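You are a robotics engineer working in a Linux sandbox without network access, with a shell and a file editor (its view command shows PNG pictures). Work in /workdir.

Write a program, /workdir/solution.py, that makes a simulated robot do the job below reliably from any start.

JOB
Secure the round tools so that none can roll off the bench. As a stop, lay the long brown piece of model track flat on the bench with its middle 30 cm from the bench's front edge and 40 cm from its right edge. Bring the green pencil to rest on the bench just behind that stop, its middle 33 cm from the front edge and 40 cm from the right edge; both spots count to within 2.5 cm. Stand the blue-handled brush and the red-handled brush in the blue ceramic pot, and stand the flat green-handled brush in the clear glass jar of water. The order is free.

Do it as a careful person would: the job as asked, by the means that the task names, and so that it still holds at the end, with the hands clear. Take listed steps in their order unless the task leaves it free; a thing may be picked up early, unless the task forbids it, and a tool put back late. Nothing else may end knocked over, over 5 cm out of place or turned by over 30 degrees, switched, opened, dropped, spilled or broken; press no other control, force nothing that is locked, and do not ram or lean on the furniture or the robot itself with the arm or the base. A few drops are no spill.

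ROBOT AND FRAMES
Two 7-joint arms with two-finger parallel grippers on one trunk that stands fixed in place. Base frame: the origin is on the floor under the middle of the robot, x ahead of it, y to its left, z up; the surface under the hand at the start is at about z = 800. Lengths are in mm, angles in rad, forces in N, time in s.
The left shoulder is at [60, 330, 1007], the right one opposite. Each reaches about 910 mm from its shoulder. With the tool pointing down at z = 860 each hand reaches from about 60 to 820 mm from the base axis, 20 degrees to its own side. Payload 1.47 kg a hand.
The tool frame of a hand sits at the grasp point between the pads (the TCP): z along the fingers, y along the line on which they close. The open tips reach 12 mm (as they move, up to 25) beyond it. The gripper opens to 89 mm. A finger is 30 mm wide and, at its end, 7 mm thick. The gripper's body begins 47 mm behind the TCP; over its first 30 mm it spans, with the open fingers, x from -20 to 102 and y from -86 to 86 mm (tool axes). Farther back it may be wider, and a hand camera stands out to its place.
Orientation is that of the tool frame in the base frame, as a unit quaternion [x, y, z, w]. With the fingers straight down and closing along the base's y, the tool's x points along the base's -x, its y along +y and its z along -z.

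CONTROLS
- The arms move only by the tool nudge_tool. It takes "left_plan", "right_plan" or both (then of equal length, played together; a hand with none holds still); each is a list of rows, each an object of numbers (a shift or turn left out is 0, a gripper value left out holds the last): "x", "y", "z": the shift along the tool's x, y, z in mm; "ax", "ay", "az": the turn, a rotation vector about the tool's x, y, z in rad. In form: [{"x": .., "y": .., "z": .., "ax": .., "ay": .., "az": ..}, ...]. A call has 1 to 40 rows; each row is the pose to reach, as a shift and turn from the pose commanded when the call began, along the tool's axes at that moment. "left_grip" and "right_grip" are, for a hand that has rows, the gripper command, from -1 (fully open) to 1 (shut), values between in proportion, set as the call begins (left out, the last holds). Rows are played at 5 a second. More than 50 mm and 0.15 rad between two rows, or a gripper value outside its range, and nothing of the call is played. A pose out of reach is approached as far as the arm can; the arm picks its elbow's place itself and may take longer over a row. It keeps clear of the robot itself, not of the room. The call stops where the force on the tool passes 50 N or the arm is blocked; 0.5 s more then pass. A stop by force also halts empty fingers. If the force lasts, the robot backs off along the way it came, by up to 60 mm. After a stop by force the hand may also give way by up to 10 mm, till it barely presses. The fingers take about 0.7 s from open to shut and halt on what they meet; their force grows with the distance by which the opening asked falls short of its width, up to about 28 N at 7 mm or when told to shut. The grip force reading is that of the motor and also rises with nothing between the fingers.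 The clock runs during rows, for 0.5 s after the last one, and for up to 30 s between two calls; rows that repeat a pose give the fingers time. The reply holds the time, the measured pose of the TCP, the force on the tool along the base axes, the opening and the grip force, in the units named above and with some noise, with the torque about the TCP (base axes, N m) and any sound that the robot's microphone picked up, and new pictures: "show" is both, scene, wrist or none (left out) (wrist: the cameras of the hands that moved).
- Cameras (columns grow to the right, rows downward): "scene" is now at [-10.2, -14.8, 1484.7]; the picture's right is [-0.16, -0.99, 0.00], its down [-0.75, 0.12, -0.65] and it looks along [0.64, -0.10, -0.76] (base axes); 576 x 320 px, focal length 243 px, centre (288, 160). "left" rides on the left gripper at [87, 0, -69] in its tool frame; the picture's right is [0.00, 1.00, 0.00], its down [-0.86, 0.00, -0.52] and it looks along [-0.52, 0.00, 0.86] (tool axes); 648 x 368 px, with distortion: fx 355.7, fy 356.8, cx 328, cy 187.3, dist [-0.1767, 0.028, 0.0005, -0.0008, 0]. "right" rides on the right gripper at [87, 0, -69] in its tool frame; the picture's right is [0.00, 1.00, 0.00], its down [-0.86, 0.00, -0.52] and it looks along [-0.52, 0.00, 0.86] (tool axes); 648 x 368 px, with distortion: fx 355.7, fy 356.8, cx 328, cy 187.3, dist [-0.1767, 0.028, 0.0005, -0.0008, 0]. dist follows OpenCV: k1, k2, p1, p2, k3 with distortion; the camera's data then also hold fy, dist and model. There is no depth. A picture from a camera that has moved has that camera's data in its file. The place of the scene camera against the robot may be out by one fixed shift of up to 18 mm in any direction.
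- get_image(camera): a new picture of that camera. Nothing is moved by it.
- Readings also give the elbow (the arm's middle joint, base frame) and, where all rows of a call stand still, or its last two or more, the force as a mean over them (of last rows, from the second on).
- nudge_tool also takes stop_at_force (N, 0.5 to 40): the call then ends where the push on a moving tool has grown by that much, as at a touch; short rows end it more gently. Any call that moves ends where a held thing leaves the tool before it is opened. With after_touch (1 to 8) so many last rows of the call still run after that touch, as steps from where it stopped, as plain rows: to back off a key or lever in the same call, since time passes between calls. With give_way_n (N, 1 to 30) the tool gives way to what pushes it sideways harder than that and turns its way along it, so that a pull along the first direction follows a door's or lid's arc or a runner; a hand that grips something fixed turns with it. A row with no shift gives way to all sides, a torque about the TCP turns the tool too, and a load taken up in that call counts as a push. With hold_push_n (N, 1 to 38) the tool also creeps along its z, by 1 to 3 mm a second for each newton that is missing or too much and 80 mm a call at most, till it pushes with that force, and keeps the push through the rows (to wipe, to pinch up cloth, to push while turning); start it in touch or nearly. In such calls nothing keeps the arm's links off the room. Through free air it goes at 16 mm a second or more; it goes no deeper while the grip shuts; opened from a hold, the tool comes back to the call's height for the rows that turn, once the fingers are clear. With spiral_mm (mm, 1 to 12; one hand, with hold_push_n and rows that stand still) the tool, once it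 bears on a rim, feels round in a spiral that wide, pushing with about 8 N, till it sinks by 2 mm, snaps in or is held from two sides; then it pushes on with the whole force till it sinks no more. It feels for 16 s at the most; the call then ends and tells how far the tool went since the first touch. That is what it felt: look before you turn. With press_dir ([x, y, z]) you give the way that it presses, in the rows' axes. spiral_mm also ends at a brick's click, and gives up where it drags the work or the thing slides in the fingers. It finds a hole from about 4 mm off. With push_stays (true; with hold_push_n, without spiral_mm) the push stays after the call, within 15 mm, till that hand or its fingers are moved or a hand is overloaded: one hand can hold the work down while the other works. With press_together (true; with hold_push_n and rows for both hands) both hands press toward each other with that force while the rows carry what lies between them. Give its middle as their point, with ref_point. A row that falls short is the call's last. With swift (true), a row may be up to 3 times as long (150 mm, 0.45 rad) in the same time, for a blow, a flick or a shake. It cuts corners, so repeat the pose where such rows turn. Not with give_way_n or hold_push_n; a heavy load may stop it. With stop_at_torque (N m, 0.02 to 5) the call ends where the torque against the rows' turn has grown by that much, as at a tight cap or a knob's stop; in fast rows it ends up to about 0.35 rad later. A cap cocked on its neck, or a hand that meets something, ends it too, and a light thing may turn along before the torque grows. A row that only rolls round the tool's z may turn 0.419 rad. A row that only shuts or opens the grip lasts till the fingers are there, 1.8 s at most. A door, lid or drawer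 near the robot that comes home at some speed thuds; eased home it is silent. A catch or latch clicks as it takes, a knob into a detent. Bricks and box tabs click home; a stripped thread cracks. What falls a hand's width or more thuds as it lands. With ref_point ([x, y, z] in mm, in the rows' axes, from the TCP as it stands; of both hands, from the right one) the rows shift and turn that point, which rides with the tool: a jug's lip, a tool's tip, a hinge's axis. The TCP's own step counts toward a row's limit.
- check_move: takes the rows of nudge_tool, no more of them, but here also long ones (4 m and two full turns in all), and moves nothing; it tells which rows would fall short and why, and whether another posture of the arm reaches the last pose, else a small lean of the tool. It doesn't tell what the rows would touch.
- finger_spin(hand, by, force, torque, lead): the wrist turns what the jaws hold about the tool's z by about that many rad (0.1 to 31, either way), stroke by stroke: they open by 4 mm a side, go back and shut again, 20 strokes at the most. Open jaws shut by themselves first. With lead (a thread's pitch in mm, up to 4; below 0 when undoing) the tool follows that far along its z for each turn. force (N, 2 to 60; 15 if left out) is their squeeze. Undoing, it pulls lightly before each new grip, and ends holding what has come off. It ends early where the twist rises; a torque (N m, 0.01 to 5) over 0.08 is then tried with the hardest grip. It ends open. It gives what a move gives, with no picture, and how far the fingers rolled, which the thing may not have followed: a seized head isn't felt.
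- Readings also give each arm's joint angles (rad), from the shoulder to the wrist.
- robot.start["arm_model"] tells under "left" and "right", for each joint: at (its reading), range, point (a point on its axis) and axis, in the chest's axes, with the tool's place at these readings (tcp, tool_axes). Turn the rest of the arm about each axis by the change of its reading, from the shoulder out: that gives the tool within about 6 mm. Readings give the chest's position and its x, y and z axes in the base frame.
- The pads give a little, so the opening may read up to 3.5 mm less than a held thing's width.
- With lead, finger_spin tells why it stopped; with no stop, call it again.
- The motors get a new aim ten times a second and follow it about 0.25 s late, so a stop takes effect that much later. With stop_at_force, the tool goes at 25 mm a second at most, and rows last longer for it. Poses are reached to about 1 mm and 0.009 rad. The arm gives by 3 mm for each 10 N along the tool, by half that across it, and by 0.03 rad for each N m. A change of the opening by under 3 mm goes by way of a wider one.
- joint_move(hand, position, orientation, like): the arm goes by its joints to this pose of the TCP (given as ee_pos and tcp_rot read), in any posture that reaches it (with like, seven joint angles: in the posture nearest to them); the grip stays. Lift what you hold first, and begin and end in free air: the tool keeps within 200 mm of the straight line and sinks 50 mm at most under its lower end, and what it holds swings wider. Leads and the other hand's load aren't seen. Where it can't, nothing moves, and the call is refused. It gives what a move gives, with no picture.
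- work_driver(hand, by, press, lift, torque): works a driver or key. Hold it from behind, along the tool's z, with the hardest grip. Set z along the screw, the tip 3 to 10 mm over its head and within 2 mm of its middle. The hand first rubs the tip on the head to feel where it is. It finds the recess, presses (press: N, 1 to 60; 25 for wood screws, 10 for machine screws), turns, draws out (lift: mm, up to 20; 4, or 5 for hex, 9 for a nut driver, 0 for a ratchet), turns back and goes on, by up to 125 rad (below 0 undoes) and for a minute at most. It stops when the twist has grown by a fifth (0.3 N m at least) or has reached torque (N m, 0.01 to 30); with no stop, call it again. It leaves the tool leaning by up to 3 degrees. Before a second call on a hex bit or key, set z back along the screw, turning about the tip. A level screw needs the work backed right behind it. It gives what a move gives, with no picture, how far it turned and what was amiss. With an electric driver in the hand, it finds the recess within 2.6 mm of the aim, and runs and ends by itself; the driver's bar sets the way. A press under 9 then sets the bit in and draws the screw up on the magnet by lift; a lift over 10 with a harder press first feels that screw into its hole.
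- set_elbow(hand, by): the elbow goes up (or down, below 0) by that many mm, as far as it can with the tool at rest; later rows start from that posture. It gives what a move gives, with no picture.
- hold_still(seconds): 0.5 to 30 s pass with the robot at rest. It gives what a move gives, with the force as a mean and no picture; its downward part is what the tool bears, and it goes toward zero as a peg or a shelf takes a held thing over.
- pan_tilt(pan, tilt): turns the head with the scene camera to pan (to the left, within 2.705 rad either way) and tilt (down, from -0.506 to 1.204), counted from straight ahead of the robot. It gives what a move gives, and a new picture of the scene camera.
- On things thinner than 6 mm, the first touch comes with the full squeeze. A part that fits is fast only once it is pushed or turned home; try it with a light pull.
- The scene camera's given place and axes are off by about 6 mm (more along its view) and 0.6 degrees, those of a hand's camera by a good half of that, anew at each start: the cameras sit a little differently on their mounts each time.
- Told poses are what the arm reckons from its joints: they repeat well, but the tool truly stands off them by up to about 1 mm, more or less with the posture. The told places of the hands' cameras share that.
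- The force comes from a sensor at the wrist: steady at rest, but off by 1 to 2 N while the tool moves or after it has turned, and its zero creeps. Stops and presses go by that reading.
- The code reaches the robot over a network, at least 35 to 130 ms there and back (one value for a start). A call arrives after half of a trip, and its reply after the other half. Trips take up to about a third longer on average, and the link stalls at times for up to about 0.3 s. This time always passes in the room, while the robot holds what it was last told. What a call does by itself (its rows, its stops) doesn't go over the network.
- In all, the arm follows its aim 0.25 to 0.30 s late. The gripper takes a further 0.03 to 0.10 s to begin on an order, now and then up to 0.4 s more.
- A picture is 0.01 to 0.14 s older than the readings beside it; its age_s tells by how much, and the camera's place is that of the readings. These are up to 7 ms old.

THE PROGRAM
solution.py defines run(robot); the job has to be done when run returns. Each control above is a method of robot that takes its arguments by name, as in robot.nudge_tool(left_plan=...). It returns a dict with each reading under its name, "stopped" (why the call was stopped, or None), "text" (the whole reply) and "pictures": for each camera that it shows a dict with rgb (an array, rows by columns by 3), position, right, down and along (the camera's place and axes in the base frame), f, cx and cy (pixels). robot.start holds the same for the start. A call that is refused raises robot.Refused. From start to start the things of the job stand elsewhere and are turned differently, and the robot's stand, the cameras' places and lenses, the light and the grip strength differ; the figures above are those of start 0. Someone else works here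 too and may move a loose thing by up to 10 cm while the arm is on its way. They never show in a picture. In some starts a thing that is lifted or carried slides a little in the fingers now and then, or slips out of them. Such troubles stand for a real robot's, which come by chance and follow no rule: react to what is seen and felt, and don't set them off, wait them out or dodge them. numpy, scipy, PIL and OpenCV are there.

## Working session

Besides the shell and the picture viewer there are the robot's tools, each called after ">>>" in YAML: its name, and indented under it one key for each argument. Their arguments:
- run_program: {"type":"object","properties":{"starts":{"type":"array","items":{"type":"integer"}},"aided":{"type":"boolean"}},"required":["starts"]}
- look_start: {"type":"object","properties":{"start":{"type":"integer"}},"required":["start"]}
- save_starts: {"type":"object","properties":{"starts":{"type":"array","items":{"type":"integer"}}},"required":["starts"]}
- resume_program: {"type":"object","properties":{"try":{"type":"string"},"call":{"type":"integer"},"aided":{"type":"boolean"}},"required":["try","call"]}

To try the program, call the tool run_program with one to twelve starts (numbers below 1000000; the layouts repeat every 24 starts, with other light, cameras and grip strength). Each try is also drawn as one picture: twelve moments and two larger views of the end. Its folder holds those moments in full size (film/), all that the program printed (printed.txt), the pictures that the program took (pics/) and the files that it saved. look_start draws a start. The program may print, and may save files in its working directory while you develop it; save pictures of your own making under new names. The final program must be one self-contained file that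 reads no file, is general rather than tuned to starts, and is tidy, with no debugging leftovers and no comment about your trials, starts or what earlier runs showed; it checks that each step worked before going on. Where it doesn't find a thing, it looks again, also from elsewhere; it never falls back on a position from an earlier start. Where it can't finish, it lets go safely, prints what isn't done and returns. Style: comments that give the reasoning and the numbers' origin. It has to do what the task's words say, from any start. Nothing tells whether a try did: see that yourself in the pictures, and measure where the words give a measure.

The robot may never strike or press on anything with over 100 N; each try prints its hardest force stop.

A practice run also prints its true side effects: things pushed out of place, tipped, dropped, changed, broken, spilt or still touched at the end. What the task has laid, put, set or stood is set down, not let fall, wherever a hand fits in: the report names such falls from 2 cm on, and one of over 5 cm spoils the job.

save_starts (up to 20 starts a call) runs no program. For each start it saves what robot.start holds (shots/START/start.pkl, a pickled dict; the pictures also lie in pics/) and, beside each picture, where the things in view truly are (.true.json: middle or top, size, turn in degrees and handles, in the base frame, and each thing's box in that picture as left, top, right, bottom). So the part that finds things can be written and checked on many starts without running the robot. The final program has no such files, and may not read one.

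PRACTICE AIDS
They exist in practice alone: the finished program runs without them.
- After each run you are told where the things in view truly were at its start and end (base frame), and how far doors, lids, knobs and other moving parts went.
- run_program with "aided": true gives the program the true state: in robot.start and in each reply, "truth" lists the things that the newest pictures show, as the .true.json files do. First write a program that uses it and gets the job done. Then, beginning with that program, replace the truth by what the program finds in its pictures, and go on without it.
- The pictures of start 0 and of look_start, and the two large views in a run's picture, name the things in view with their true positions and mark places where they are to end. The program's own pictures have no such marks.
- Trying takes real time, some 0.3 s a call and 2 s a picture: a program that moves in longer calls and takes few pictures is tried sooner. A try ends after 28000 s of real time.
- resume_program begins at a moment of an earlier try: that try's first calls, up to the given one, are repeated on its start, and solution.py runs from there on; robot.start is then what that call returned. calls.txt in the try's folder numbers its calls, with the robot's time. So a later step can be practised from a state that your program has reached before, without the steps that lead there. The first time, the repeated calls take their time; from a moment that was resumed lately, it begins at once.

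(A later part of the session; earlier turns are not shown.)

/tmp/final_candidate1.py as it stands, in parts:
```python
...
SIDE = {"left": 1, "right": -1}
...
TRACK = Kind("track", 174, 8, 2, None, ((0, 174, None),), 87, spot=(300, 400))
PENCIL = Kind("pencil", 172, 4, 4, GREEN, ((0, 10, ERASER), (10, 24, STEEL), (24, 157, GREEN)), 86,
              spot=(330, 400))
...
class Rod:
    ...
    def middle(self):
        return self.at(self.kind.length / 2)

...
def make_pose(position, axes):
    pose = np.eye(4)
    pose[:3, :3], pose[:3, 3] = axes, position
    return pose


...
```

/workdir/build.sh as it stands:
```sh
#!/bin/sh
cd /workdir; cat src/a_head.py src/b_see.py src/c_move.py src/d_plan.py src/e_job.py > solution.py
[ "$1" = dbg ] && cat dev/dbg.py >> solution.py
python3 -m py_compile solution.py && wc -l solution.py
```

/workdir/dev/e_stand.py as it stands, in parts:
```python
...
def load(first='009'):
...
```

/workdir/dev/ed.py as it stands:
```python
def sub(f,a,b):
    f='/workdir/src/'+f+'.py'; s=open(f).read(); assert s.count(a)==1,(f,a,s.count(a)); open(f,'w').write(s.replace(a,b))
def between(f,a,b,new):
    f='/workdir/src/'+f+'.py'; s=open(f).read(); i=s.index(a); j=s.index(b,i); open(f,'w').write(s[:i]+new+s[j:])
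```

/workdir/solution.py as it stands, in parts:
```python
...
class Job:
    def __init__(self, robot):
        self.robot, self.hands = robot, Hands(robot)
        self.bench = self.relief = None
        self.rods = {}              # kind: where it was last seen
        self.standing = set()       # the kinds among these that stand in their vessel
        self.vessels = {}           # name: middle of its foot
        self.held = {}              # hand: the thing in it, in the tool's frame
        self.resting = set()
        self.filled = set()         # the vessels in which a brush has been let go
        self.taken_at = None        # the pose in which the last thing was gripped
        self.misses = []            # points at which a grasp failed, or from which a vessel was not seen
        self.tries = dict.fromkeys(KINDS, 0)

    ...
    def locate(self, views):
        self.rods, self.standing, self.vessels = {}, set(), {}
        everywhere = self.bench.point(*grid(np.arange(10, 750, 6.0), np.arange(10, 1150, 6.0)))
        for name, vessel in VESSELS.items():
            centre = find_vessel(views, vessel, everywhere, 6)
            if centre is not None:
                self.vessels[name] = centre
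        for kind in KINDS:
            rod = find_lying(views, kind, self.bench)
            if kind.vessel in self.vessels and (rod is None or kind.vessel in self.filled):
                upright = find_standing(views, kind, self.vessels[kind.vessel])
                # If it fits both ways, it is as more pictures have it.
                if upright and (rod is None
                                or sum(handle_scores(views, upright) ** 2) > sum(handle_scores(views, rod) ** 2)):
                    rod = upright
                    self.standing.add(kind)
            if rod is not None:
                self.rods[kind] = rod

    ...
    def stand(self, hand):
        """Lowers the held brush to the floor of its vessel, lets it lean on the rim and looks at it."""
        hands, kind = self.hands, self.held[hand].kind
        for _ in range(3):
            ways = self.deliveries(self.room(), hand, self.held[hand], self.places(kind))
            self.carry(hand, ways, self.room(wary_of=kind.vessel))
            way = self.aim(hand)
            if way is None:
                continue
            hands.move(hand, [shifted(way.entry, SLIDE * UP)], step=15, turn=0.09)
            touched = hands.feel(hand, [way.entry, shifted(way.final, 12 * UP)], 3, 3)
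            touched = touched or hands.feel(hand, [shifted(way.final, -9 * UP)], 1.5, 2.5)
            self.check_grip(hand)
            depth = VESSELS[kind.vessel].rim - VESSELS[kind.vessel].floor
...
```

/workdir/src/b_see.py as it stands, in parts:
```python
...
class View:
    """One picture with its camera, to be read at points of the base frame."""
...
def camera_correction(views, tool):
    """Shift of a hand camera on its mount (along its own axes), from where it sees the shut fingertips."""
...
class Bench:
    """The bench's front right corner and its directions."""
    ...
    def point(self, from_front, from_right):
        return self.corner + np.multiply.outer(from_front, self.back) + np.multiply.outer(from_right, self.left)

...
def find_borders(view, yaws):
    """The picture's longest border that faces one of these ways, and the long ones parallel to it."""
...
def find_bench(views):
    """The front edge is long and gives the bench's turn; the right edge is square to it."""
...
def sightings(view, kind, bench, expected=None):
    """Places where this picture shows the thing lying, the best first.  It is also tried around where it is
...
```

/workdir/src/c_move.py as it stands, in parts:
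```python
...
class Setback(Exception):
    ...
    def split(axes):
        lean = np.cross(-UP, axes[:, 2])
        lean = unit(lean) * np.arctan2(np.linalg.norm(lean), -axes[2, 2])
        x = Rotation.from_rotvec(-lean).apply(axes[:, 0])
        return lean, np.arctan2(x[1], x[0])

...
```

>>> run_program:
  starts: [12,13,14,15,16,17]

```text
start 12: the program ran to its end; ended at 383 s after 188 calls; force stops 0; side effects: none; picture: runs/017_start12/film.png
truly, at the start (base frame, mm): long model track middle [418.0, -282.0, 802.0], turned -90.0 degrees; hobby bench middle [718.0, 497.0, 400.0], turned -90.0 degrees; pencil middle [286.0, -41.0, 804.0], turned -90.0 degrees; round paintbrush middle [594.0, -243.0, 804.0], turned 152.0 degrees; stick pot middle [474.0, 305.0, 834.0], turned -4.0 degrees; stubby paintbrush middle [750.0, -155.0, 812.0], turned -90.0 degrees; flat paintbrush middle [614.0, 168.0, 806.0], turned -75.0 degrees; rinse jar middle [727.0, 5.0, 842.0], turned 31.0 degrees
truly, at the end (base frame, mm): long model track middle [540.0, -97.0, 802.0], turned 90.0 degrees; hobby bench middle [718.0, 497.0, 400.0], turned -90.0 degrees; pencil middle [570.0, -101.0, 804.0], turned -90.0 degrees; round paintbrush middle [469.0, 335.0, 879.0], turned 107.0 degrees; stick pot middle [474.0, 305.0, 834.0], turned -4.0 degrees; stubby paintbrush middle [462.0, 330.0, 875.0], turned 111.0 degrees; flat paintbrush middle [743.0, -11.0, 884.0], turned 135.0 degrees; rinse jar middle [727.0, 5.0, 842.0], turned 31.0 degrees
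truly, parts that move: shaker cup slides from 0 (shut) to 4 (open) mm: -0 at the start, -0 to -0 on the way, -0 at the end; second bench drawer unit drawer slides from 0 (shut) to 475 (open) mm: 0 at the start, 0 to 0 on the way, 0 at the end; dial turns from 0 (shut) to 355 (open) degrees: 0 at the start, 0 to 0 on the way, 0 at the end
All five things are in place.

start 13: the program ran to its end; ended at 410 s after 198 calls; force stops 0; side effects: none; picture: runs/017_start13/film.png
truly, at the start (base frame, mm): long model track middle [371.0, -154.0, 802.0], turned -90.0 degrees; hobby bench middle [668.0, 598.0, 400.0], turned -90.0 degrees; pencil middle [339.0, 29.0, 804.0], turned -90.0 degrees; round paintbrush middle [497.0, 149.0, 804.0], turned -170.0 degrees; stick pot middle [285.0, 341.0, 833.0], turned 12.0 degrees; stubby paintbrush middle [700.0, -54.0, 812.0], turned -90.0 degrees; flat paintbrush middle [533.0, 277.0, 806.0], turned -82.0 degrees; rinse jar middle [679.0, 103.0, 842.0], turned 155.0 degrees; shaker cup middle [550.0, -320.0, 865.0], slid to -0.0 (shut 0.0, open 4.0); paint shaker middle [550.0, -320.0, 828.0], turned -90.0 degrees
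truly, at the end (base frame, mm): long model track middle [490.0, 4.0, 802.0], turned 90.0 degrees; hobby bench middle [668.0, 598.0, 400.0], turned -90.0 degrees; pencil middle [520.0, 1.0, 804.0], turned 90.0 degrees; round paintbrush middle [255.0, 334.0, 878.0], turned -163.0 degrees; stick pot middle [285.0, 341.0, 833.0], turned 12.0 degrees; stubby paintbrush middle [283.0, 369.0, 875.0], turned 108.0 degrees; flat paintbrush middle [700.0, 112.0, 884.0], turned -167.0 degrees; rinse jar middle [679.0, 103.0, 842.0], turned 155.0 degrees; booth light switch middle [670.0, 738.0, 1181.0], turned to 24.0 degrees (shut -24.0, open 24.0); booth fan switch middle [656.0, 792.0, 1181.0], turned to -24.0 degrees (shut -24.0, open 24.0)
truly, parts that move: shaker cup slides from 0 (shut) to 4 (open) mm: -0 at the start, -0 to -0 on the way, -0 at the end; third bench drawer unit drawer slides from 0 (shut) to 475 (open) mm: 0 at the start, 0 to 0 on the way, 0 at the end; dial turns from 0 (shut) to 355 (open) degrees: 0 at the start, 0 to 0 on the way, 0 at the end; top left small parts cabinet drawer slides from 0 (shut) to 125 (open) mm: 0 at the start, 0 to 0 on the way, 0 at the end; booth light switch turns from -24 (shut) to 24 (open) degrees: 24 at the start, 24 to 24 on the way, 24 at the end; booth fan switch turns from -24 (shut) to 24 (open) degrees: -24 at the start, -24 to -24 on the way, -24 at the end
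All five things are in place.

start 14: the program ran to its end; ended at 400 s after 192 calls; force stops 0; side effects: none; picture: runs/017_start14/film.png
truly, at the start (base frame, mm): long model track middle [362.0, -331.0, 802.0], turned -90.0 degrees; hobby bench middle [668.0, 547.0, 400.0], turned -90.0 degrees; pencil middle [429.0, -60.0, 804.0], turned -90.0 degrees; round paintbrush middle [592.0, -182.0, 804.0], turned 109.0 degrees; stick pot middle [313.0, 238.0, 833.0], turned -10.0 degrees; stubby paintbrush middle [700.0, -105.0, 812.0], turned -90.0 degrees; flat paintbrush middle [525.0, 304.0, 806.0], turned 155.0 degrees; rinse jar middle [670.0, 56.0, 842.0], turned 169.0 degrees; shaker cup middle [550.0, -370.0, 865.0], slid to -0.0 (shut 0.0, open 4.0)
truly, at the end (base frame, mm): long model track middle [490.0, -51.0, 802.0], turned 90.0 degrees; hobby bench middle [668.0, 547.0, 400.0], turned -90.0 degrees; pencil middle [520.0, -53.0, 804.0], turned 90.0 degrees; round paintbrush middle [288.0, 256.0, 878.0], turned 146.0 degrees; stick pot middle [313.0, 238.0, 833.0], turned -10.0 degrees; stubby paintbrush middle [287.0, 246.0, 875.0], turned 152.0 degrees; flat paintbrush middle [679.0, 35.0, 884.0], turned 106.0 degrees; rinse jar middle [670.0, 56.0, 842.0], turned 169.0 degrees; booth fan switch middle [656.0, 742.0, 1181.0], turned to -24.0 degrees (shut -24.0, open 24.0); booth light switch middle [670.0, 688.0, 1181.0], turned to 24.0 degrees (shut -24.0, open 24.0)
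truly, parts that move: shaker cup slides from 0 (shut) to 4 (open) mm: -0 at the start, -0 to -0 on the way, -0 at the end; booth light switch turns from -24 (shut) to 24 (open) degrees: 24 at the start, 24 to 24 on the way, 24 at the end; dial turns from 0 (shut) to 355 (open) degrees: 0 at the start, 0 to 0 on the way, 0 at the end; top left small parts cabinet drawer slides from 0 (shut) to 125 (open) mm: 0 at the start, 0 to 0 on the way, 0 at the end; booth fan switch turns from -24 (shut) to 24 (open) degrees: -24 at the start, -24 to -24 on the way, -24 at the end
All five things are in place.

start 15: the program ran to its end; ended at 537 s after 252 calls; force stops 0; side effects: none; picture: runs/017_start15/film.png
truly, at the start (base frame, mm): long model track middle [364.0, -125.0, 802.0], turned -90.0 degrees; hobby bench middle [668.0, 597.0, 400.0], turned -90.0 degrees; pencil middle [543.0, -38.0, 804.0], turned -90.0 degrees; round paintbrush middle [622.0, -28.0, 804.0], turned 94.0 degrees; stick pot middle [300.0, 280.0, 833.0], turned 100.0 degrees; stubby paintbrush middle [700.0, -55.0, 812.0], turned -90.0 degrees; flat paintbrush middle [533.0, 297.0, 806.0], turned 24.0 degrees; rinse jar middle [662.0, 151.0, 842.0], turned 143.0 degrees; shaker cup middle [550.0, -320.0, 865.0], slid to -0.0 (shut 0.0, open 4.0); paint shaker middle [550.0, -320.0, 828.0], turned -90.0 degrees; brush rest middle [700.0, -100.0, 810.0], turned -90.0 degrees
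truly, at the end (base frame, mm): 
truly, parts that move: shaker cup slides from 0 (shut) to 4 (open) mm: -0 at the start, -0 to -0 on the way, -0 at the end; second bench drawer unit drawer slides from 0 (shut) to 475 (open) mm: 0 at the start, 0 to 0 on the way, 0 at the end; third bench drawer unit drawer slides from 0 (shut) to 475 (open) mm: 0 at the start, 0 to 0 on the way, 0 at the end
The track: the right hand did not get there: stopped in row 20 (right hand): the held thing left the tool; the commanded pose is now the measured one.
All five things are in place.

start 16: the program ran to its end; ended at 605 s after 295 calls; force stops 0; side effects: none; picture: runs/017_start16/film.png
truly, at the start (base frame, mm): long model track middle [405.0, -331.0, 802.0], turned -90.0 degrees; hobby bench middle [668.0, 547.0, 400.0], turned -90.0 degrees; pencil middle [484.0, 8.0, 804.0], turned -90.0 degrees; round paintbrush middle [302.0, -302.0, 804.0], turned -116.0 degrees; stick pot middle [216.0, 324.0, 833.0], turned 168.0 degrees; stubby paintbrush middle [700.0, -105.0, 812.0], turned -90.0 degrees; flat paintbrush middle [541.0, 241.0, 806.0], turned -10.0 degrees; rinse jar middle [709.0, 111.0, 842.0], turned -116.0 degrees; shaker cup middle [550.0, -370.0, 865.0], slid to -0.0 (shut 0.0, open 4.0); paint shaker middle [550.0, -370.0, 828.0], turned -90.0 degrees
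truly, at the end (base frame, mm): long model track middle [487.0, -47.0, 802.0], turned 90.0 degrees; hobby bench middle [668.0, 547.0, 400.0], turned -90.0 degrees; pencil middle [520.0, -46.0, 804.0], turned 90.0 degrees; round paintbrush middle [186.0, 330.0, 878.0], turned 169.0 degrees; stick pot middle [216.0, 324.0, 833.0], turned 168.0 degrees; stubby paintbrush middle [193.0, 339.0, 875.0], turned 160.0 degrees; flat paintbrush middle [731.0, 111.0, 884.0], turned -180.0 degrees; rinse jar middle [709.0, 111.0, 842.0], turned -116.0 degrees
truly, parts that move: shaker cup slides from 0 (shut) to 4 (open) mm: -0 at the start, -0 to -0 on the way, -0 at the end; second bench drawer unit drawer slides from 0 (shut) to 475 (open) mm: 0 at the start, 0 to 0 on the way, 0 at the end; third bench drawer unit drawer slides from 0 (shut) to 475 (open) mm: 0 at the start, 0 to 0 on the way, 0 at the end; dial turns from 0 (shut) to 355 (open) degrees: 0 at the start, 0 to 0 on the way, 0 at the end
The pencil: it is not between the fingers.
The track: the right hand did not get there: stopped in row 19 (right hand): the held thing left the tool; the commanded pose is now the measured one.
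All five things are in place.

start 17: the program ran to its end; ended at 383 s after 194 calls; force stops 0; side effects: none; picture: runs/017_start17/film.png
truly, at the start (base frame, mm): long model track middle [385.0, -250.0, 802.0], turned -90.0 degrees; hobby bench middle [668.0, 548.0, 400.0], turned -90.0 degrees; pencil middle [575.0, -10.0, 804.0], turned -90.0 degrees; round paintbrush middle [319.0, -8.0, 804.0], turned 153.0 degrees; stick pot middle [382.0, 345.0, 833.0], turned 156.0 degrees; stubby paintbrush middle [700.0, -104.0, 812.0], turned -90.0 degrees; flat paintbrush middle [536.0, 204.0, 806.0], turned -9.0 degrees; rinse jar middle [734.0, 42.0, 842.0], turned 31.0 degrees; shaker cup middle [550.0, -370.0, 865.0], slid to -0.0 (shut 0.0, open 4.0)
truly, at the end (base frame, mm): long model track middle [491.0, -48.0, 802.0], turned -90.0 degrees; hobby bench middle [668.0, 548.0, 400.0], turned -90.0 degrees; pencil middle [522.0, -56.0, 804.0], turned 90.0 degrees; round paintbrush middle [354.0, 332.0, 878.0], turned -167.0 degrees; stick pot middle [382.0, 345.0, 833.0], turned 156.0 degrees; stubby paintbrush middle [362.0, 366.0, 877.0], turned 137.0 degrees; flat paintbrush middle [746.0, 23.0, 884.0], turned 120.0 degrees; rinse jar middle [734.0, 42.0, 842.0], turned 31.0 degrees
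truly, parts that move: shaker cup slides from 0 (shut) to 4 (open) mm: -0 at the start, -0 to -0 on the way, -0 at the end; second bench drawer unit drawer slides from 0 (shut) to 475 (open) mm: 0 at the start, 0 to 0 on the way, 0 at the end; dial turns from 0 (shut) to 355 (open) degrees: 0 at the start, 0 to 0 on the way, 0 at the end; top left small parts cabinet drawer slides from 0 (shut) to 125 (open) mm: 0 at the start, 0 to 0 on the way, 0 at the end; second left small parts cabinet drawer slides from 0 (shut) to 125 (open) mm: 0 at the start, 0 to 0 on the way, 0 at the end
All five things are in place.
```

View /workdir/runs/017_start15/film.png

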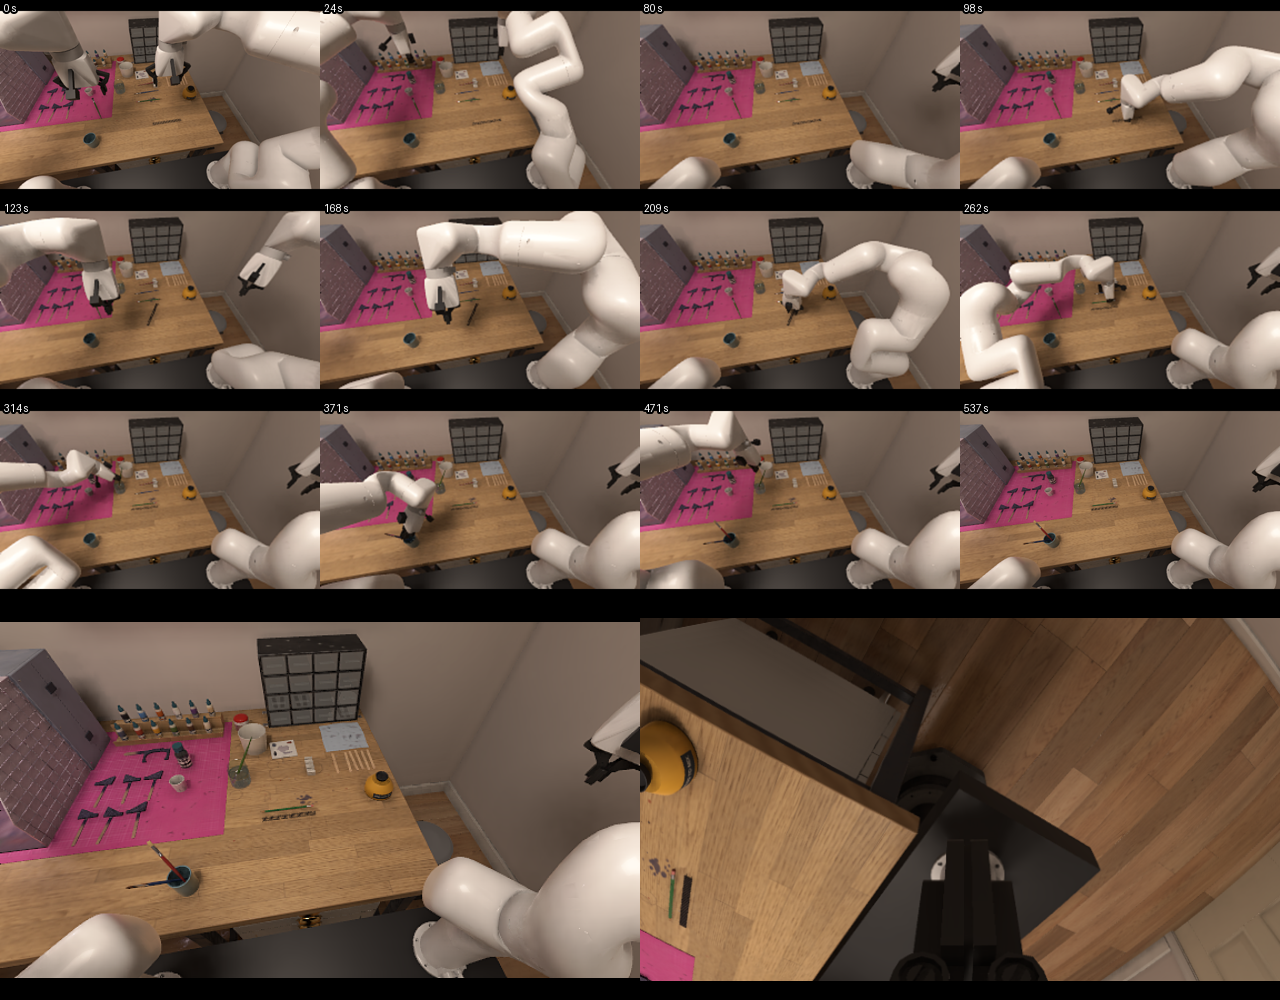

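```bash
cd /workdir && ls runs/017_start15 runs/017_start15/film; ls runs/017_start15/pics | tail -12; tail -12 runs/017_start15/calls.txt | cut -c1-200
```

```text
runs/017_start15:
calls.txt
film
film.png
pics
printed.txt
solution.py

runs/017_start15/film:
00_0s.png
01_24s.png
02_80s.png
03_98s.png
04_123s.png
05_168s.png
06_209s.png
07_262s.png
08_314s.png
09_371s.png
10_471s.png
11_537s.png
276_left.json
276_left.png
277_right.json
277_right.png
279_left.json
279_left.png
280_right.json
280_right.png
282_left.json
282_left.png
283_right.json
283_right.png
241 496.2 s get_image
242 496.4 s get_image
243 499.2 s nudge_tool
244 499.3 s get_image
245 499.4 s get_image
246 508.1 s nudge_tool
247 508.2 s get_image
248 508.3 s get_image
249 527.8 s nudge_tool
250 530.4 s joint_move
251 535.0 s nudge_tool
252 537.1 s joint_move
```

```bash
cd /workdir && cat > dev/measure.py <<'EOF'
import sys,glob,json; sys.path.insert(0,'/workdir/dev')
from off import *
run=sys.argv[1]; b=Bench(np.array([float(sys.argv[2]),float(sys.argv[3]),800.]),0.)
for f in sorted(glob.glob(f'/workdir/runs/{run}/pics/*.json'))[-10:]:
    c=json.load(open(f)); c['rgb']=np.array(Image.open(f[:-4]+'png').convert('RGB')); v=View(c)
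    print(f.split('/')[-1],v.eye.round(),[(k.name,r.middle[:2].round().tolist(),round(np.degrees(r.yaw)),round(float(r.score),2)) for k in (TRACK,PENCIL) for r in sightings(v,k,b)[:1] if r.score>0.7])
EOF
python dev/measure.py 017_start15 190 -400
```

```text
269_left.json [ 242.  129. 1175.] [('track', [485.0, -16.0], 92, 0.8), ('pencil', [512.0, -5.0], 91, 0.77)]
270_right.json [ 266. -382. 1175.] []
272_left.json [ 260.  358. 1174.] []
273_right.json [ 242.  -59. 1175.] []
276_left.json [ 462.  351. 1162.] []
277_right.json [ 443.  -58. 1162.] [('track', [479.0, 2.0], 90, 0.92), ('pencil', [506.0, 2.0], 90, 0.98)]
279_left.json [ 444.  118. 1162.] [('track', [484.0, -7.0], 90, 0.96), ('pencil', [512.0, -7.0], 91, 0.97)]
280_right.json [ 454. -289. 1162.] []
282_left.json [ 630.  333. 1149.] [('track', [479.0, -2.0], 89, 0.97), ('pencil', [509.0, -3.0], 90, 0.94)]
283_right.json [ 630. -333. 1149.] [('track', [479.0, -2.0], 89, 0.94), ('pencil', [510.0, -0.0], 89, 0.93)]
```

>>> resume_program:
  try: "017_start15"
  call: 252

```text
start 15: the program ran to its end; ended at 2408 s after 692 calls; force stops 0; side effects: none; picture: runs/018_start15/film.png
truly, at the start (base frame, mm): long model track middle [364.0, -125.0, 802.0], turned -90.0 degrees; hobby bench middle [668.0, 597.0, 400.0], turned -90.0 degrees; pencil middle [543.0, -38.0, 804.0], turned -90.0 degrees; round paintbrush middle [622.0, -28.0, 804.0], turned 94.0 degrees; stick pot middle [300.0, 280.0, 833.0], turned 100.0 degrees; stubby paintbrush middle [700.0, -55.0, 812.0], turned -90.0 degrees; flat paintbrush middle [533.0, 297.0, 806.0], turned 24.0 degrees; rinse jar middle [662.0, 151.0, 842.0], turned 143.0 degrees; shaker cup middle [550.0, -320.0, 865.0], slid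 to -0.0 (shut 0.0, open 4.0); paint shaker middle [550.0, -320.0, 828.0], turned -90.0 degrees; brush rest middle [700.0, -100.0, 810.0], turned -90.0 degrees
truly, at the end (base frame, mm): 
truly, parts that move: shaker cup slides from 0 (shut) to 4 (open) mm: -0 at the start, -0 to -0 on the way, -0 at the end; second bench drawer unit drawer slides from 0 (shut) to 475 (open) mm: 0 at the start, 0 to 0 on the way, 0 at the end
The green-handled brush: it is no longer there.
The green-handled brush: it is no longer there.
The blue-handled brush: it is no longer there.
The blue-handled brush: it is no longer there.
The green-handled brush: it is no longer there.
The blue-handled brush: it is no longer there.
The blue-handled brush: it is no longer there.
The green-handled brush: it is no longer there.
The green-handled brush: it is no longer there.
The green-handled brush: it is no longer there.
The blue-handled brush: it is no longer there.
The blue-handled brush: it is no longer there.
The green-handled brush: it is no longer there.
The green-handled brush: it is no longer there.
The blue-handled brush: it is no longer there.
The green-handled brush: it is no longer there.
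The blue-handled brush: it is no longer there.
The blue-handled brush: it is no longer there.
Not done: green-handled brush, blue-handled brush.
```

```bash
cd /workdir && cat > dev/plain.py <<'EOF'
"""views from a plain run's pics folder"""
import sys,glob,json; sys.path.insert(0,'/workdir/dev')
from off import *
def load(run):
    out=[]
    for f in sorted(glob.glob(f'/workdir/runs/{run}/pics/*.json')):
        if 'scene' in f or f.split('/')[-1].startswith('000'): continue
        c=json.load(open(f)); c['rgb']=np.array(Image.open(f[:-4]+'png').convert('RGB'))
        A=np.array([c['right'],c['down'],c['along']]).T; B=np.array([[0,1,0],[-.857,0,-.515],[-.515,0,.857]]).T
        R=A@np.linalg.inv(B); T=make_pose(np.array(c['position'])-R@[87,0,-69],R)
        out.append(dict(name=f.split('/')[-1][:-5],hand='left' if 'left' in f.split('/')[-1] else 'right',pic=c,tool=T))
    return out
def views_of(S):
    corr={h:camera_correction([View(s['pic']) for s in S[:10] if s['hand']==h],[s for s in S if s['hand']==h][0]['tool']) for h in SIDE}
    return corr,[View(s['pic'],s['tool'],0,corr[s['hand']]) for s in S]
if __name__=='__main__':
    S=load(sys.argv[1]); corr,V=views_of(S); b=find_bench(V[:10]); print(corr,b and (b.corner,np.degrees(b.yaw)))
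    for s,v in list(zip(S,V))[:10]:
        print(s['name'],v.eye.round(),[(x.point[:2].round().tolist(),round(x.length),round(np.degrees(x.yaw))) for x in find_borders(v,np.pi+np.radians(np.arange(-20,20.1,1))) if 150<x.point[0]<260])
EOF
python dev/plain.py 017_start15
```

```text
{'left': array([1.84, 1.32, 0.  ]), 'right': array([-1.  ,  1.65,  0.  ])} (array([ 185.27, -398.56,  800.  ]), np.float64(0.012050139954114069))
002_left [ 243.  131. 1175.] [([187.0, 45.0], 566, 180)]
003_right [ 266. -384. 1176.] [([183.0, -358.0], 102, 181)]
006_left [ 261.  360. 1175.] [([189.0, 498.0], 321, 180)]
007_right [ 242.  -59. 1174.] [([182.0, -42.0], 658, 180)]
009_left [ 462.  353. 1162.] []
010_right [ 445.  -59. 1162.] []
013_left [ 446.  120. 1162.] []
014_right [ 455. -291. 1162.] []
017_left [ 632.  334. 1149.] []
018_right [ 631. -333. 1150.] []
```

```bash
cd /workdir && grep -n "filled" src/*.py && cat > /tmp/e6.py <<'EOF'
from ed import *
sub('e_job','self.filled = set()         # the vessels in which a brush has been let go','self.filled = set()         # the vessels to which a brush has been carried, and which may hold it')
sub('e_job','''        self.standing.add(kind)
        self.filled.add(kind.vessel)
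''','''        self.standing.add(kind)
''')
sub('e_job','''        hands, kind = self.hands, self.held[hand].kind
        for _ in range(3):
''','''        hands, kind = self.hands, self.held[hand].kind
        self.filled.add(kind.vessel)        # from now on, as it may also slip into it
        for _ in range(3):
''')
EOF
PYTHONPATH=dev python /tmp/e6.py && ./build.sh && cp solution.py /tmp/final_candidate2.py
```

```text
src/e_job.py:59:        self.filled = set()         # the vessels in which a brush has been let go
src/e_job.py:71:        views = [view for name in sorted(self.filled & set(self.vessels)) for view in self.vessel_views(name)]
src/e_job.py:122:            if kind.vessel in self.vessels and (rod is None or kind.vessel in self.filled):
src/e_job.py:418:        self.filled.add(kind.vessel)
1452 solution.py
```

>>> run_program:
  starts: [18,19,20,21,22,23]

```text
start 18: the program ran to its end; ended at 432 s after 200 calls; force stops 0; side effects: none; picture: runs/019_start18/film.png
truly, at the start (base frame, mm): long model track middle [412.0, -252.0, 802.0], turned -90.0 degrees; hobby bench middle [668.0, 597.0, 400.0], turned -90.0 degrees; pencil middle [551.0, -16.0, 804.0], turned -90.0 degrees; round paintbrush middle [297.0, -191.0, 804.0], turned -54.0 degrees; stick pot middle [255.0, 390.0, 833.0], turned -128.0 degrees; stubby paintbrush middle [700.0, -55.0, 812.0], turned -90.0 degrees; flat paintbrush middle [666.0, 264.0, 806.0], turned -23.0 degrees; rinse jar middle [674.0, 129.0, 842.0], turned -39.0 degrees; shaker cup middle [550.0, -320.0, 865.0], slid to -0.0 (shut 0.0, open 4.0); paint shaker middle [550.0, -320.0, 828.0], turned -90.0 degrees
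truly, at the end (base frame, mm): long model track middle [489.0, 1.0, 802.0], turned 90.0 degrees; hobby bench middle [668.0, 597.0, 400.0], turned -90.0 degrees; pencil middle [519.0, -1.0, 804.0], turned -90.0 degrees; round paintbrush middle [247.0, 419.0, 877.0], turned 104.0 degrees; stick pot middle [255.0, 390.0, 833.0], turned -128.0 degrees; stubby paintbrush middle [241.0, 413.0, 875.0], turned 109.0 degrees; flat paintbrush middle [673.0, 107.0, 884.0], turned 88.0 degrees; rinse jar middle [674.0, 129.0, 842.0], turned -39.0 degrees
truly, parts that move: shaker cup slides from 0 (shut) to 4 (open) mm: -0 at the start, -0 to -0 on the way, -0 at the end; second bench drawer unit drawer slides from 0 (shut) to 475 (open) mm: 0 at the start, 0 to 0 on the way, 0 at the end; dial turns from 0 (shut) to 355 (open) degrees: 0 at the start, 0 to 0 on the way, 0 at the end; top left small parts cabinet drawer slides from 0 (shut) to 125 (open) mm: 0 at the start, 0 to 0 on the way, 0 at the end
All five things are in place.

start 19: the program ran to its end; ended at 512 s after 252 calls; force stops 0; side effects: none; picture: runs/019_start19/film.png
truly, at the start (base frame, mm): long model track middle [380.0, -147.0, 802.0], turned -90.0 degrees; hobby bench middle [668.0, 497.0, 400.0], turned -90.0 degrees; pencil middle [450.0, -158.0, 804.0], turned -90.0 degrees; round paintbrush middle [566.0, 32.0, 804.0], turned -155.0 degrees; stick pot middle [218.0, 146.0, 833.0], turned -170.0 degrees; stubby paintbrush middle [700.0, -155.0, 812.0], turned -90.0 degrees; flat paintbrush middle [554.0, 151.0, 806.0], turned 149.0 degrees; rinse jar middle [732.0, 55.0, 842.0], turned 156.0 degrees; shaker cup middle [550.0, -420.0, 865.0], slid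 to -0.0 (shut 0.0, open 4.0)
truly, at the end (base frame, mm): long model track middle [487.0, -99.0, 802.0], turned -90.0 degrees; hobby bench middle [668.0, 497.0, 400.0], turned -90.0 degrees; pencil middle [516.0, -98.0, 804.0], turned 90.0 degrees; round paintbrush middle [193.0, 163.0, 878.0], turned 155.0 degrees; stick pot middle [218.0, 146.0, 833.0], turned -170.0 degrees; stubby paintbrush middle [238.0, 164.0, 874.0], turned 50.0 degrees; flat paintbrush middle [754.0, 55.0, 884.0], turned 179.0 degrees; rinse jar middle [732.0, 55.0, 842.0], turned 156.0 degrees; shaker cup middle [550.0, -420.0, 865.0], slid to -0.0 (shut 0.0, open 4.0)
truly, parts that move: shaker cup slides from 0 (shut) to 4 (open) mm: -0 at the start, -0 to -0 on the way, -0 at the end; second bench drawer unit drawer slides from 0 (shut) to 475 (open) mm: 0 at the start, 0 to 0 on the way, 0 at the end; dial turns from 0 (shut) to 355 (open) degrees: 0 at the start, 0 to 0 on the way, 0 at the end
The green-handled brush: there is no way to put it there.
All five things are in place.

start 20: the program ran to its end; ended at 407 s after 194 calls; force stops 0; side effects: none; picture: runs/019_start20/film.png
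truly, at the start (base frame, mm): long model track middle [351.0, -264.0, 802.0], turned -90.0 degrees; hobby bench middle [668.0, 547.0, 400.0], turned -90.0 degrees; pencil middle [401.0, -34.0, 804.0], turned -90.0 degrees; round paintbrush middle [487.0, -192.0, 804.0], turned 165.0 degrees; stick pot middle [408.0, 387.0, 833.0], turned 122.0 degrees; stubby paintbrush middle [700.0, -105.0, 812.0], turned -90.0 degrees; flat paintbrush middle [548.0, 260.0, 806.0], turned -130.0 degrees; rinse jar middle [648.0, 102.0, 842.0], turned -49.0 degrees; shaker cup middle [550.0, -370.0, 865.0], slid to -0.0 (shut 0.0, open 4.0); paint shaker middle [550.0, -370.0, 828.0], turned -90.0 degrees
truly, at the end (base frame, mm): long model track middle [487.0, -47.0, 802.0], turned -90.0 degrees; hobby bench middle [668.0, 547.0, 400.0], turned -90.0 degrees; pencil middle [521.0, -47.0, 804.0], turned 90.0 degrees; round paintbrush middle [428.0, 410.0, 878.0], turned 54.0 degrees; stick pot middle [408.0, 387.0, 833.0], turned 122.0 degrees; stubby paintbrush middle [417.0, 412.0, 874.0], turned 62.0 degrees; flat paintbrush middle [669.0, 107.0, 884.0], turned -165.0 degrees; rinse jar middle [648.0, 102.0, 842.0], turned -49.0 degrees
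truly, parts that move: shaker cup slides from 0 (shut) to 4 (open) mm: -0 at the start, -0 to -0 on the way, -0 at the end; second bench drawer unit drawer slides from 0 (shut) to 475 (open) mm: 0 at the start, 0 to 0 on the way, 0 at the end; third bench drawer unit drawer slides from 0 (shut) to 475 (open) mm: 0 at the start, 0 to 0 on the way, 0 at the end; dial turns from 0 (shut) to 355 (open) degrees: 0 at the start, 0 to 0 on the way, 0 at the end; second left small parts cabinet drawer slides from 0 (shut) to 125 (open) mm: 0 at the start, 0 to 0 on the way, 0 at the end; bottom left small parts cabinet drawer slides from 0 (shut) to 125 (open) mm: 0 at the start, 0 to 0 on the way, 0 at the end
All five things are in place.

start 21: the program ran to its end; ended at 530 s after 246 calls; force stops 0; side effects: none; picture: runs/019_start21/film.png
truly, at the start (base frame, mm): long model track middle [362.0, -181.0, 802.0], turned -90.0 degrees; hobby bench middle [668.0, 598.0, 400.0], turned -90.0 degrees; pencil middle [248.0, 82.0, 804.0], turned -90.0 degrees; round paintbrush middle [486.0, -19.0, 804.0], turned 39.0 degrees; stick pot middle [279.0, 347.0, 833.0], turned 108.0 degrees; stubby paintbrush middle [700.0, -54.0, 812.0], turned -90.0 degrees; flat paintbrush middle [537.0, 293.0, 806.0], turned 32.0 degrees; rinse jar middle [692.0, 112.0, 842.0], turned -150.0 degrees; shaker cup middle [550.0, -320.0, 865.0], slid to -0.0 (shut 0.0, open 4.0); paint shaker middle [550.0, -320.0, 828.0], turned -90.0 degrees; mixing cup middle [665.0, 355.0, 823.0], turned -90.0 degrees; left-hand brick wing wall middle [545.0, 476.0, 806.0], turned -87.0 degrees; brush rest middle [700.0, -100.0, 810.0], turned -90.0 degrees
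truly, at the end (base frame, mm): long model track middle [494.0, 0.0, 802.0], turned 90.0 degrees; hobby bench middle [668.0, 598.0, 400.0], turned -90.0 degrees; pencil middle [524.0, 0.0, 804.0], turned -90.0 degrees; round paintbrush middle [249.0, 344.0, 878.0], turned -165.0 degrees; stick pot middle [279.0, 347.0, 833.0], turned 108.0 degrees; stubby paintbrush middle [277.0, 374.0, 875.0], turned 102.0 degrees; flat paintbrush middle [713.0, 118.0, 884.0], turned -165.0 degrees; rinse jar middle [692.0, 112.0, 842.0], turned -150.0 degrees
truly, parts that move: shaker cup slides from 0 (shut) to 4 (open) mm: -0 at the start, -0 to -0 on the way, -0 at the end; second bench drawer unit drawer slides from 0 (shut) to 475 (open) mm: 0 at the start, 0 to 0 on the way, 0 at the end; dial turns from 0 (shut) to 355 (open) degrees: 0 at the start, 0 to 0 on the way, 0 at the end; top left small parts cabinet drawer slides from 0 (shut) to 125 (open) mm: 0 at the start, 0 to 0 on the way, 0 at the end
The pencil: it is not between the fingers.
All five things are in place.

start 22: the program ran to its end; ended at 507 s after 262 calls; force stops 0; side effects: none; picture: runs/019_start22/film.png
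truly, at the start (base frame, mm): long model track middle [360.0, -329.0, 802.0], turned -90.0 degrees; hobby bench middle [668.0, 597.0, 400.0], turned -90.0 degrees; pencil middle [316.0, 73.0, 804.0], turned -90.0 degrees; round paintbrush middle [272.0, -45.0, 804.0], turned -82.0 degrees; stick pot middle [234.0, 134.0, 833.0], turned 23.0 degrees; stubby paintbrush middle [700.0, -55.0, 812.0], turned -90.0 degrees; flat paintbrush middle [586.0, 268.0, 806.0], turned 165.0 degrees; rinse jar middle [575.0, 148.0, 842.0], turned -84.0 degrees; shaker cup middle [550.0, -320.0, 865.0], slid to -0.0 (shut 0.0, open 4.0); paint shaker middle [550.0, -320.0, 828.0], turned -90.0 degrees
truly, at the end (base frame, mm): long model track middle [489.0, 0.0, 802.0], turned 90.0 degrees; hobby bench middle [668.0, 597.0, 400.0], turned -90.0 degrees; pencil middle [520.0, 2.0, 804.0], turned 90.0 degrees; round paintbrush middle [205.0, 123.0, 878.0], turned -160.0 degrees; stick pot middle [234.0, 134.0, 833.0], turned 23.0 degrees; stubby paintbrush middle [207.0, 132.0, 875.0], turned -165.0 degrees; flat paintbrush middle [597.0, 146.0, 884.0], turned -180.0 degrees; rinse jar middle [575.0, 148.0, 842.0], turned -84.0 degrees
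truly, parts that move: shaker cup slides from 0 (shut) to 4 (open) mm: -0 at the start, -0 to -0 on the way, -0 at the end
The track: it is not between the fingers.
All five things are in place.

start 23: the program ran to its end; ended at 393 s after 190 calls; force stops 0; side effects: none; picture: runs/019_start23/film.png
truly, at the start (base frame, mm): long model track middle [412.0, -302.0, 802.0], turned -90.0 degrees; hobby bench middle [668.0, 547.0, 400.0], turned -90.0 degrees; pencil middle [319.0, -135.0, 804.0], turned -90.0 degrees; round paintbrush middle [565.0, 55.0, 804.0], turned -165.0 degrees; stick pot middle [295.0, 36.0, 833.0], turned -1.0 degrees; stubby paintbrush middle [700.0, -105.0, 812.0], turned -90.0 degrees; flat paintbrush middle [689.0, 186.0, 806.0], turned -23.0 degrees; rinse jar middle [742.0, 36.0, 842.0], turned 82.0 degrees; shaker cup middle [550.0, -370.0, 865.0], slid to -0.0 (shut 0.0, open 4.0)
truly, at the end (base frame, mm): long model track middle [489.0, -49.0, 802.0], turned 90.0 degrees; hobby bench middle [668.0, 547.0, 400.0], turned -90.0 degrees; pencil middle [524.0, -50.0, 804.0], turned -90.0 degrees; round paintbrush middle [266.0, 28.0, 878.0], turned -160.0 degrees; stick pot middle [295.0, 36.0, 833.0], turned -1.0 degrees; stubby paintbrush middle [273.0, 21.0, 875.0], turned -153.0 degrees; flat paintbrush middle [755.0, 18.0, 884.0], turned 120.0 degrees; rinse jar middle [742.0, 36.0, 842.0], turned 82.0 degrees
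truly, parts that move: shaker cup slides from 0 (shut) to 4 (open) mm: -0 at the start, -0 to -0 on the way, -0 at the end; second bench drawer unit drawer slides from 0 (shut) to 475 (open) mm: 0 at the start, 0 to 0 on the way, 0 at the end; dial turns from 0 (shut) to 355 (open) degrees: 0 at the start, 0 to 0 on the way, 0 at the end; top left small parts cabinet drawer slides from 0 (shut) to 125 (open) mm: 0 at the start, 0 to 0 on the way, 0 at the end; second left small parts cabinet drawer slides from 0 (shut) to 125 (open) mm: 0 at the start, 0 to 0 on the way, 0 at the end
All five things are in place.
```

View /workdir/runs/019_start19/film.png

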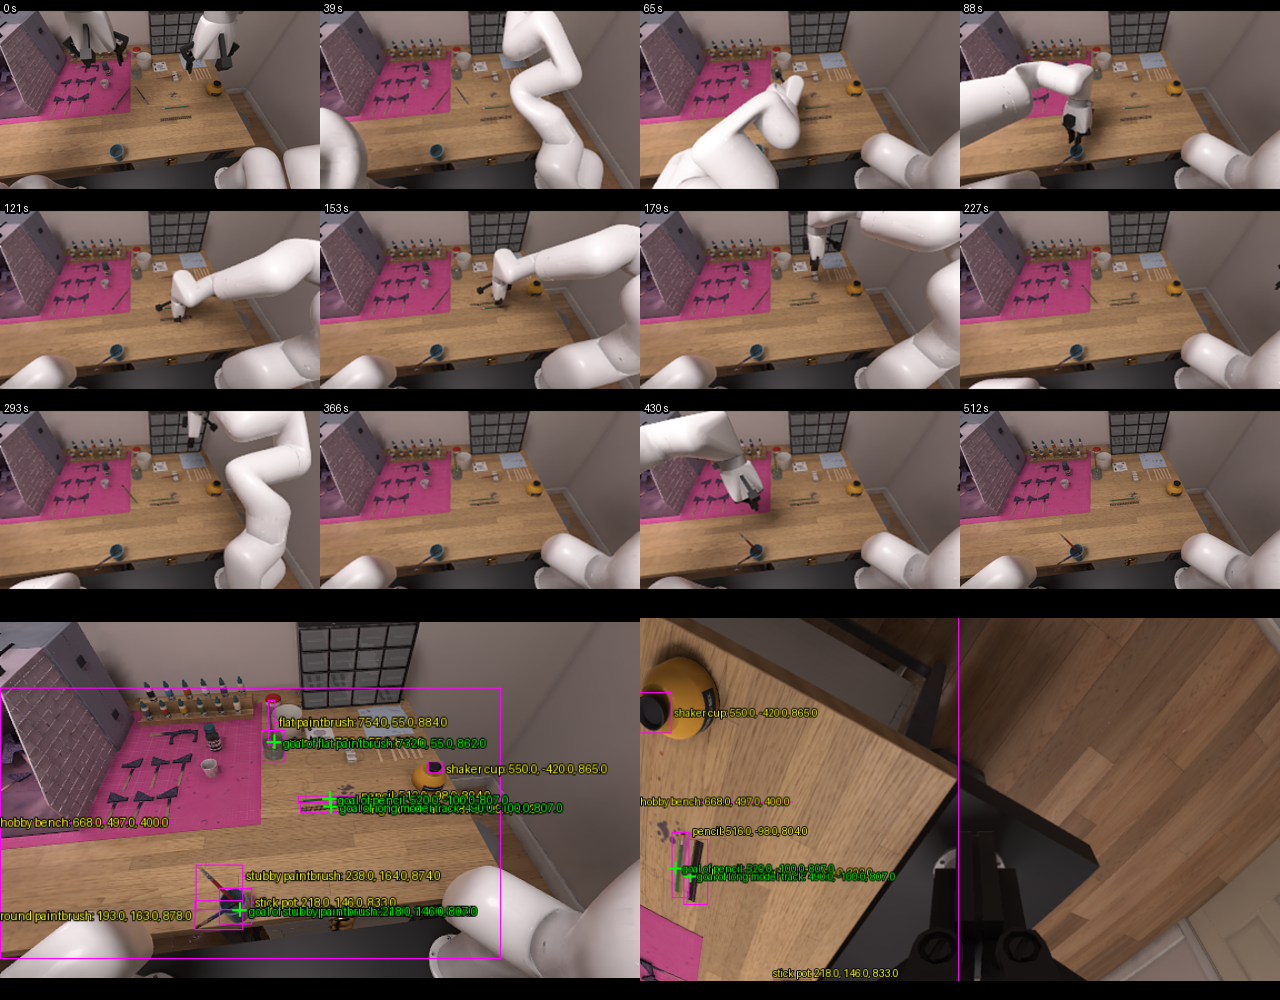

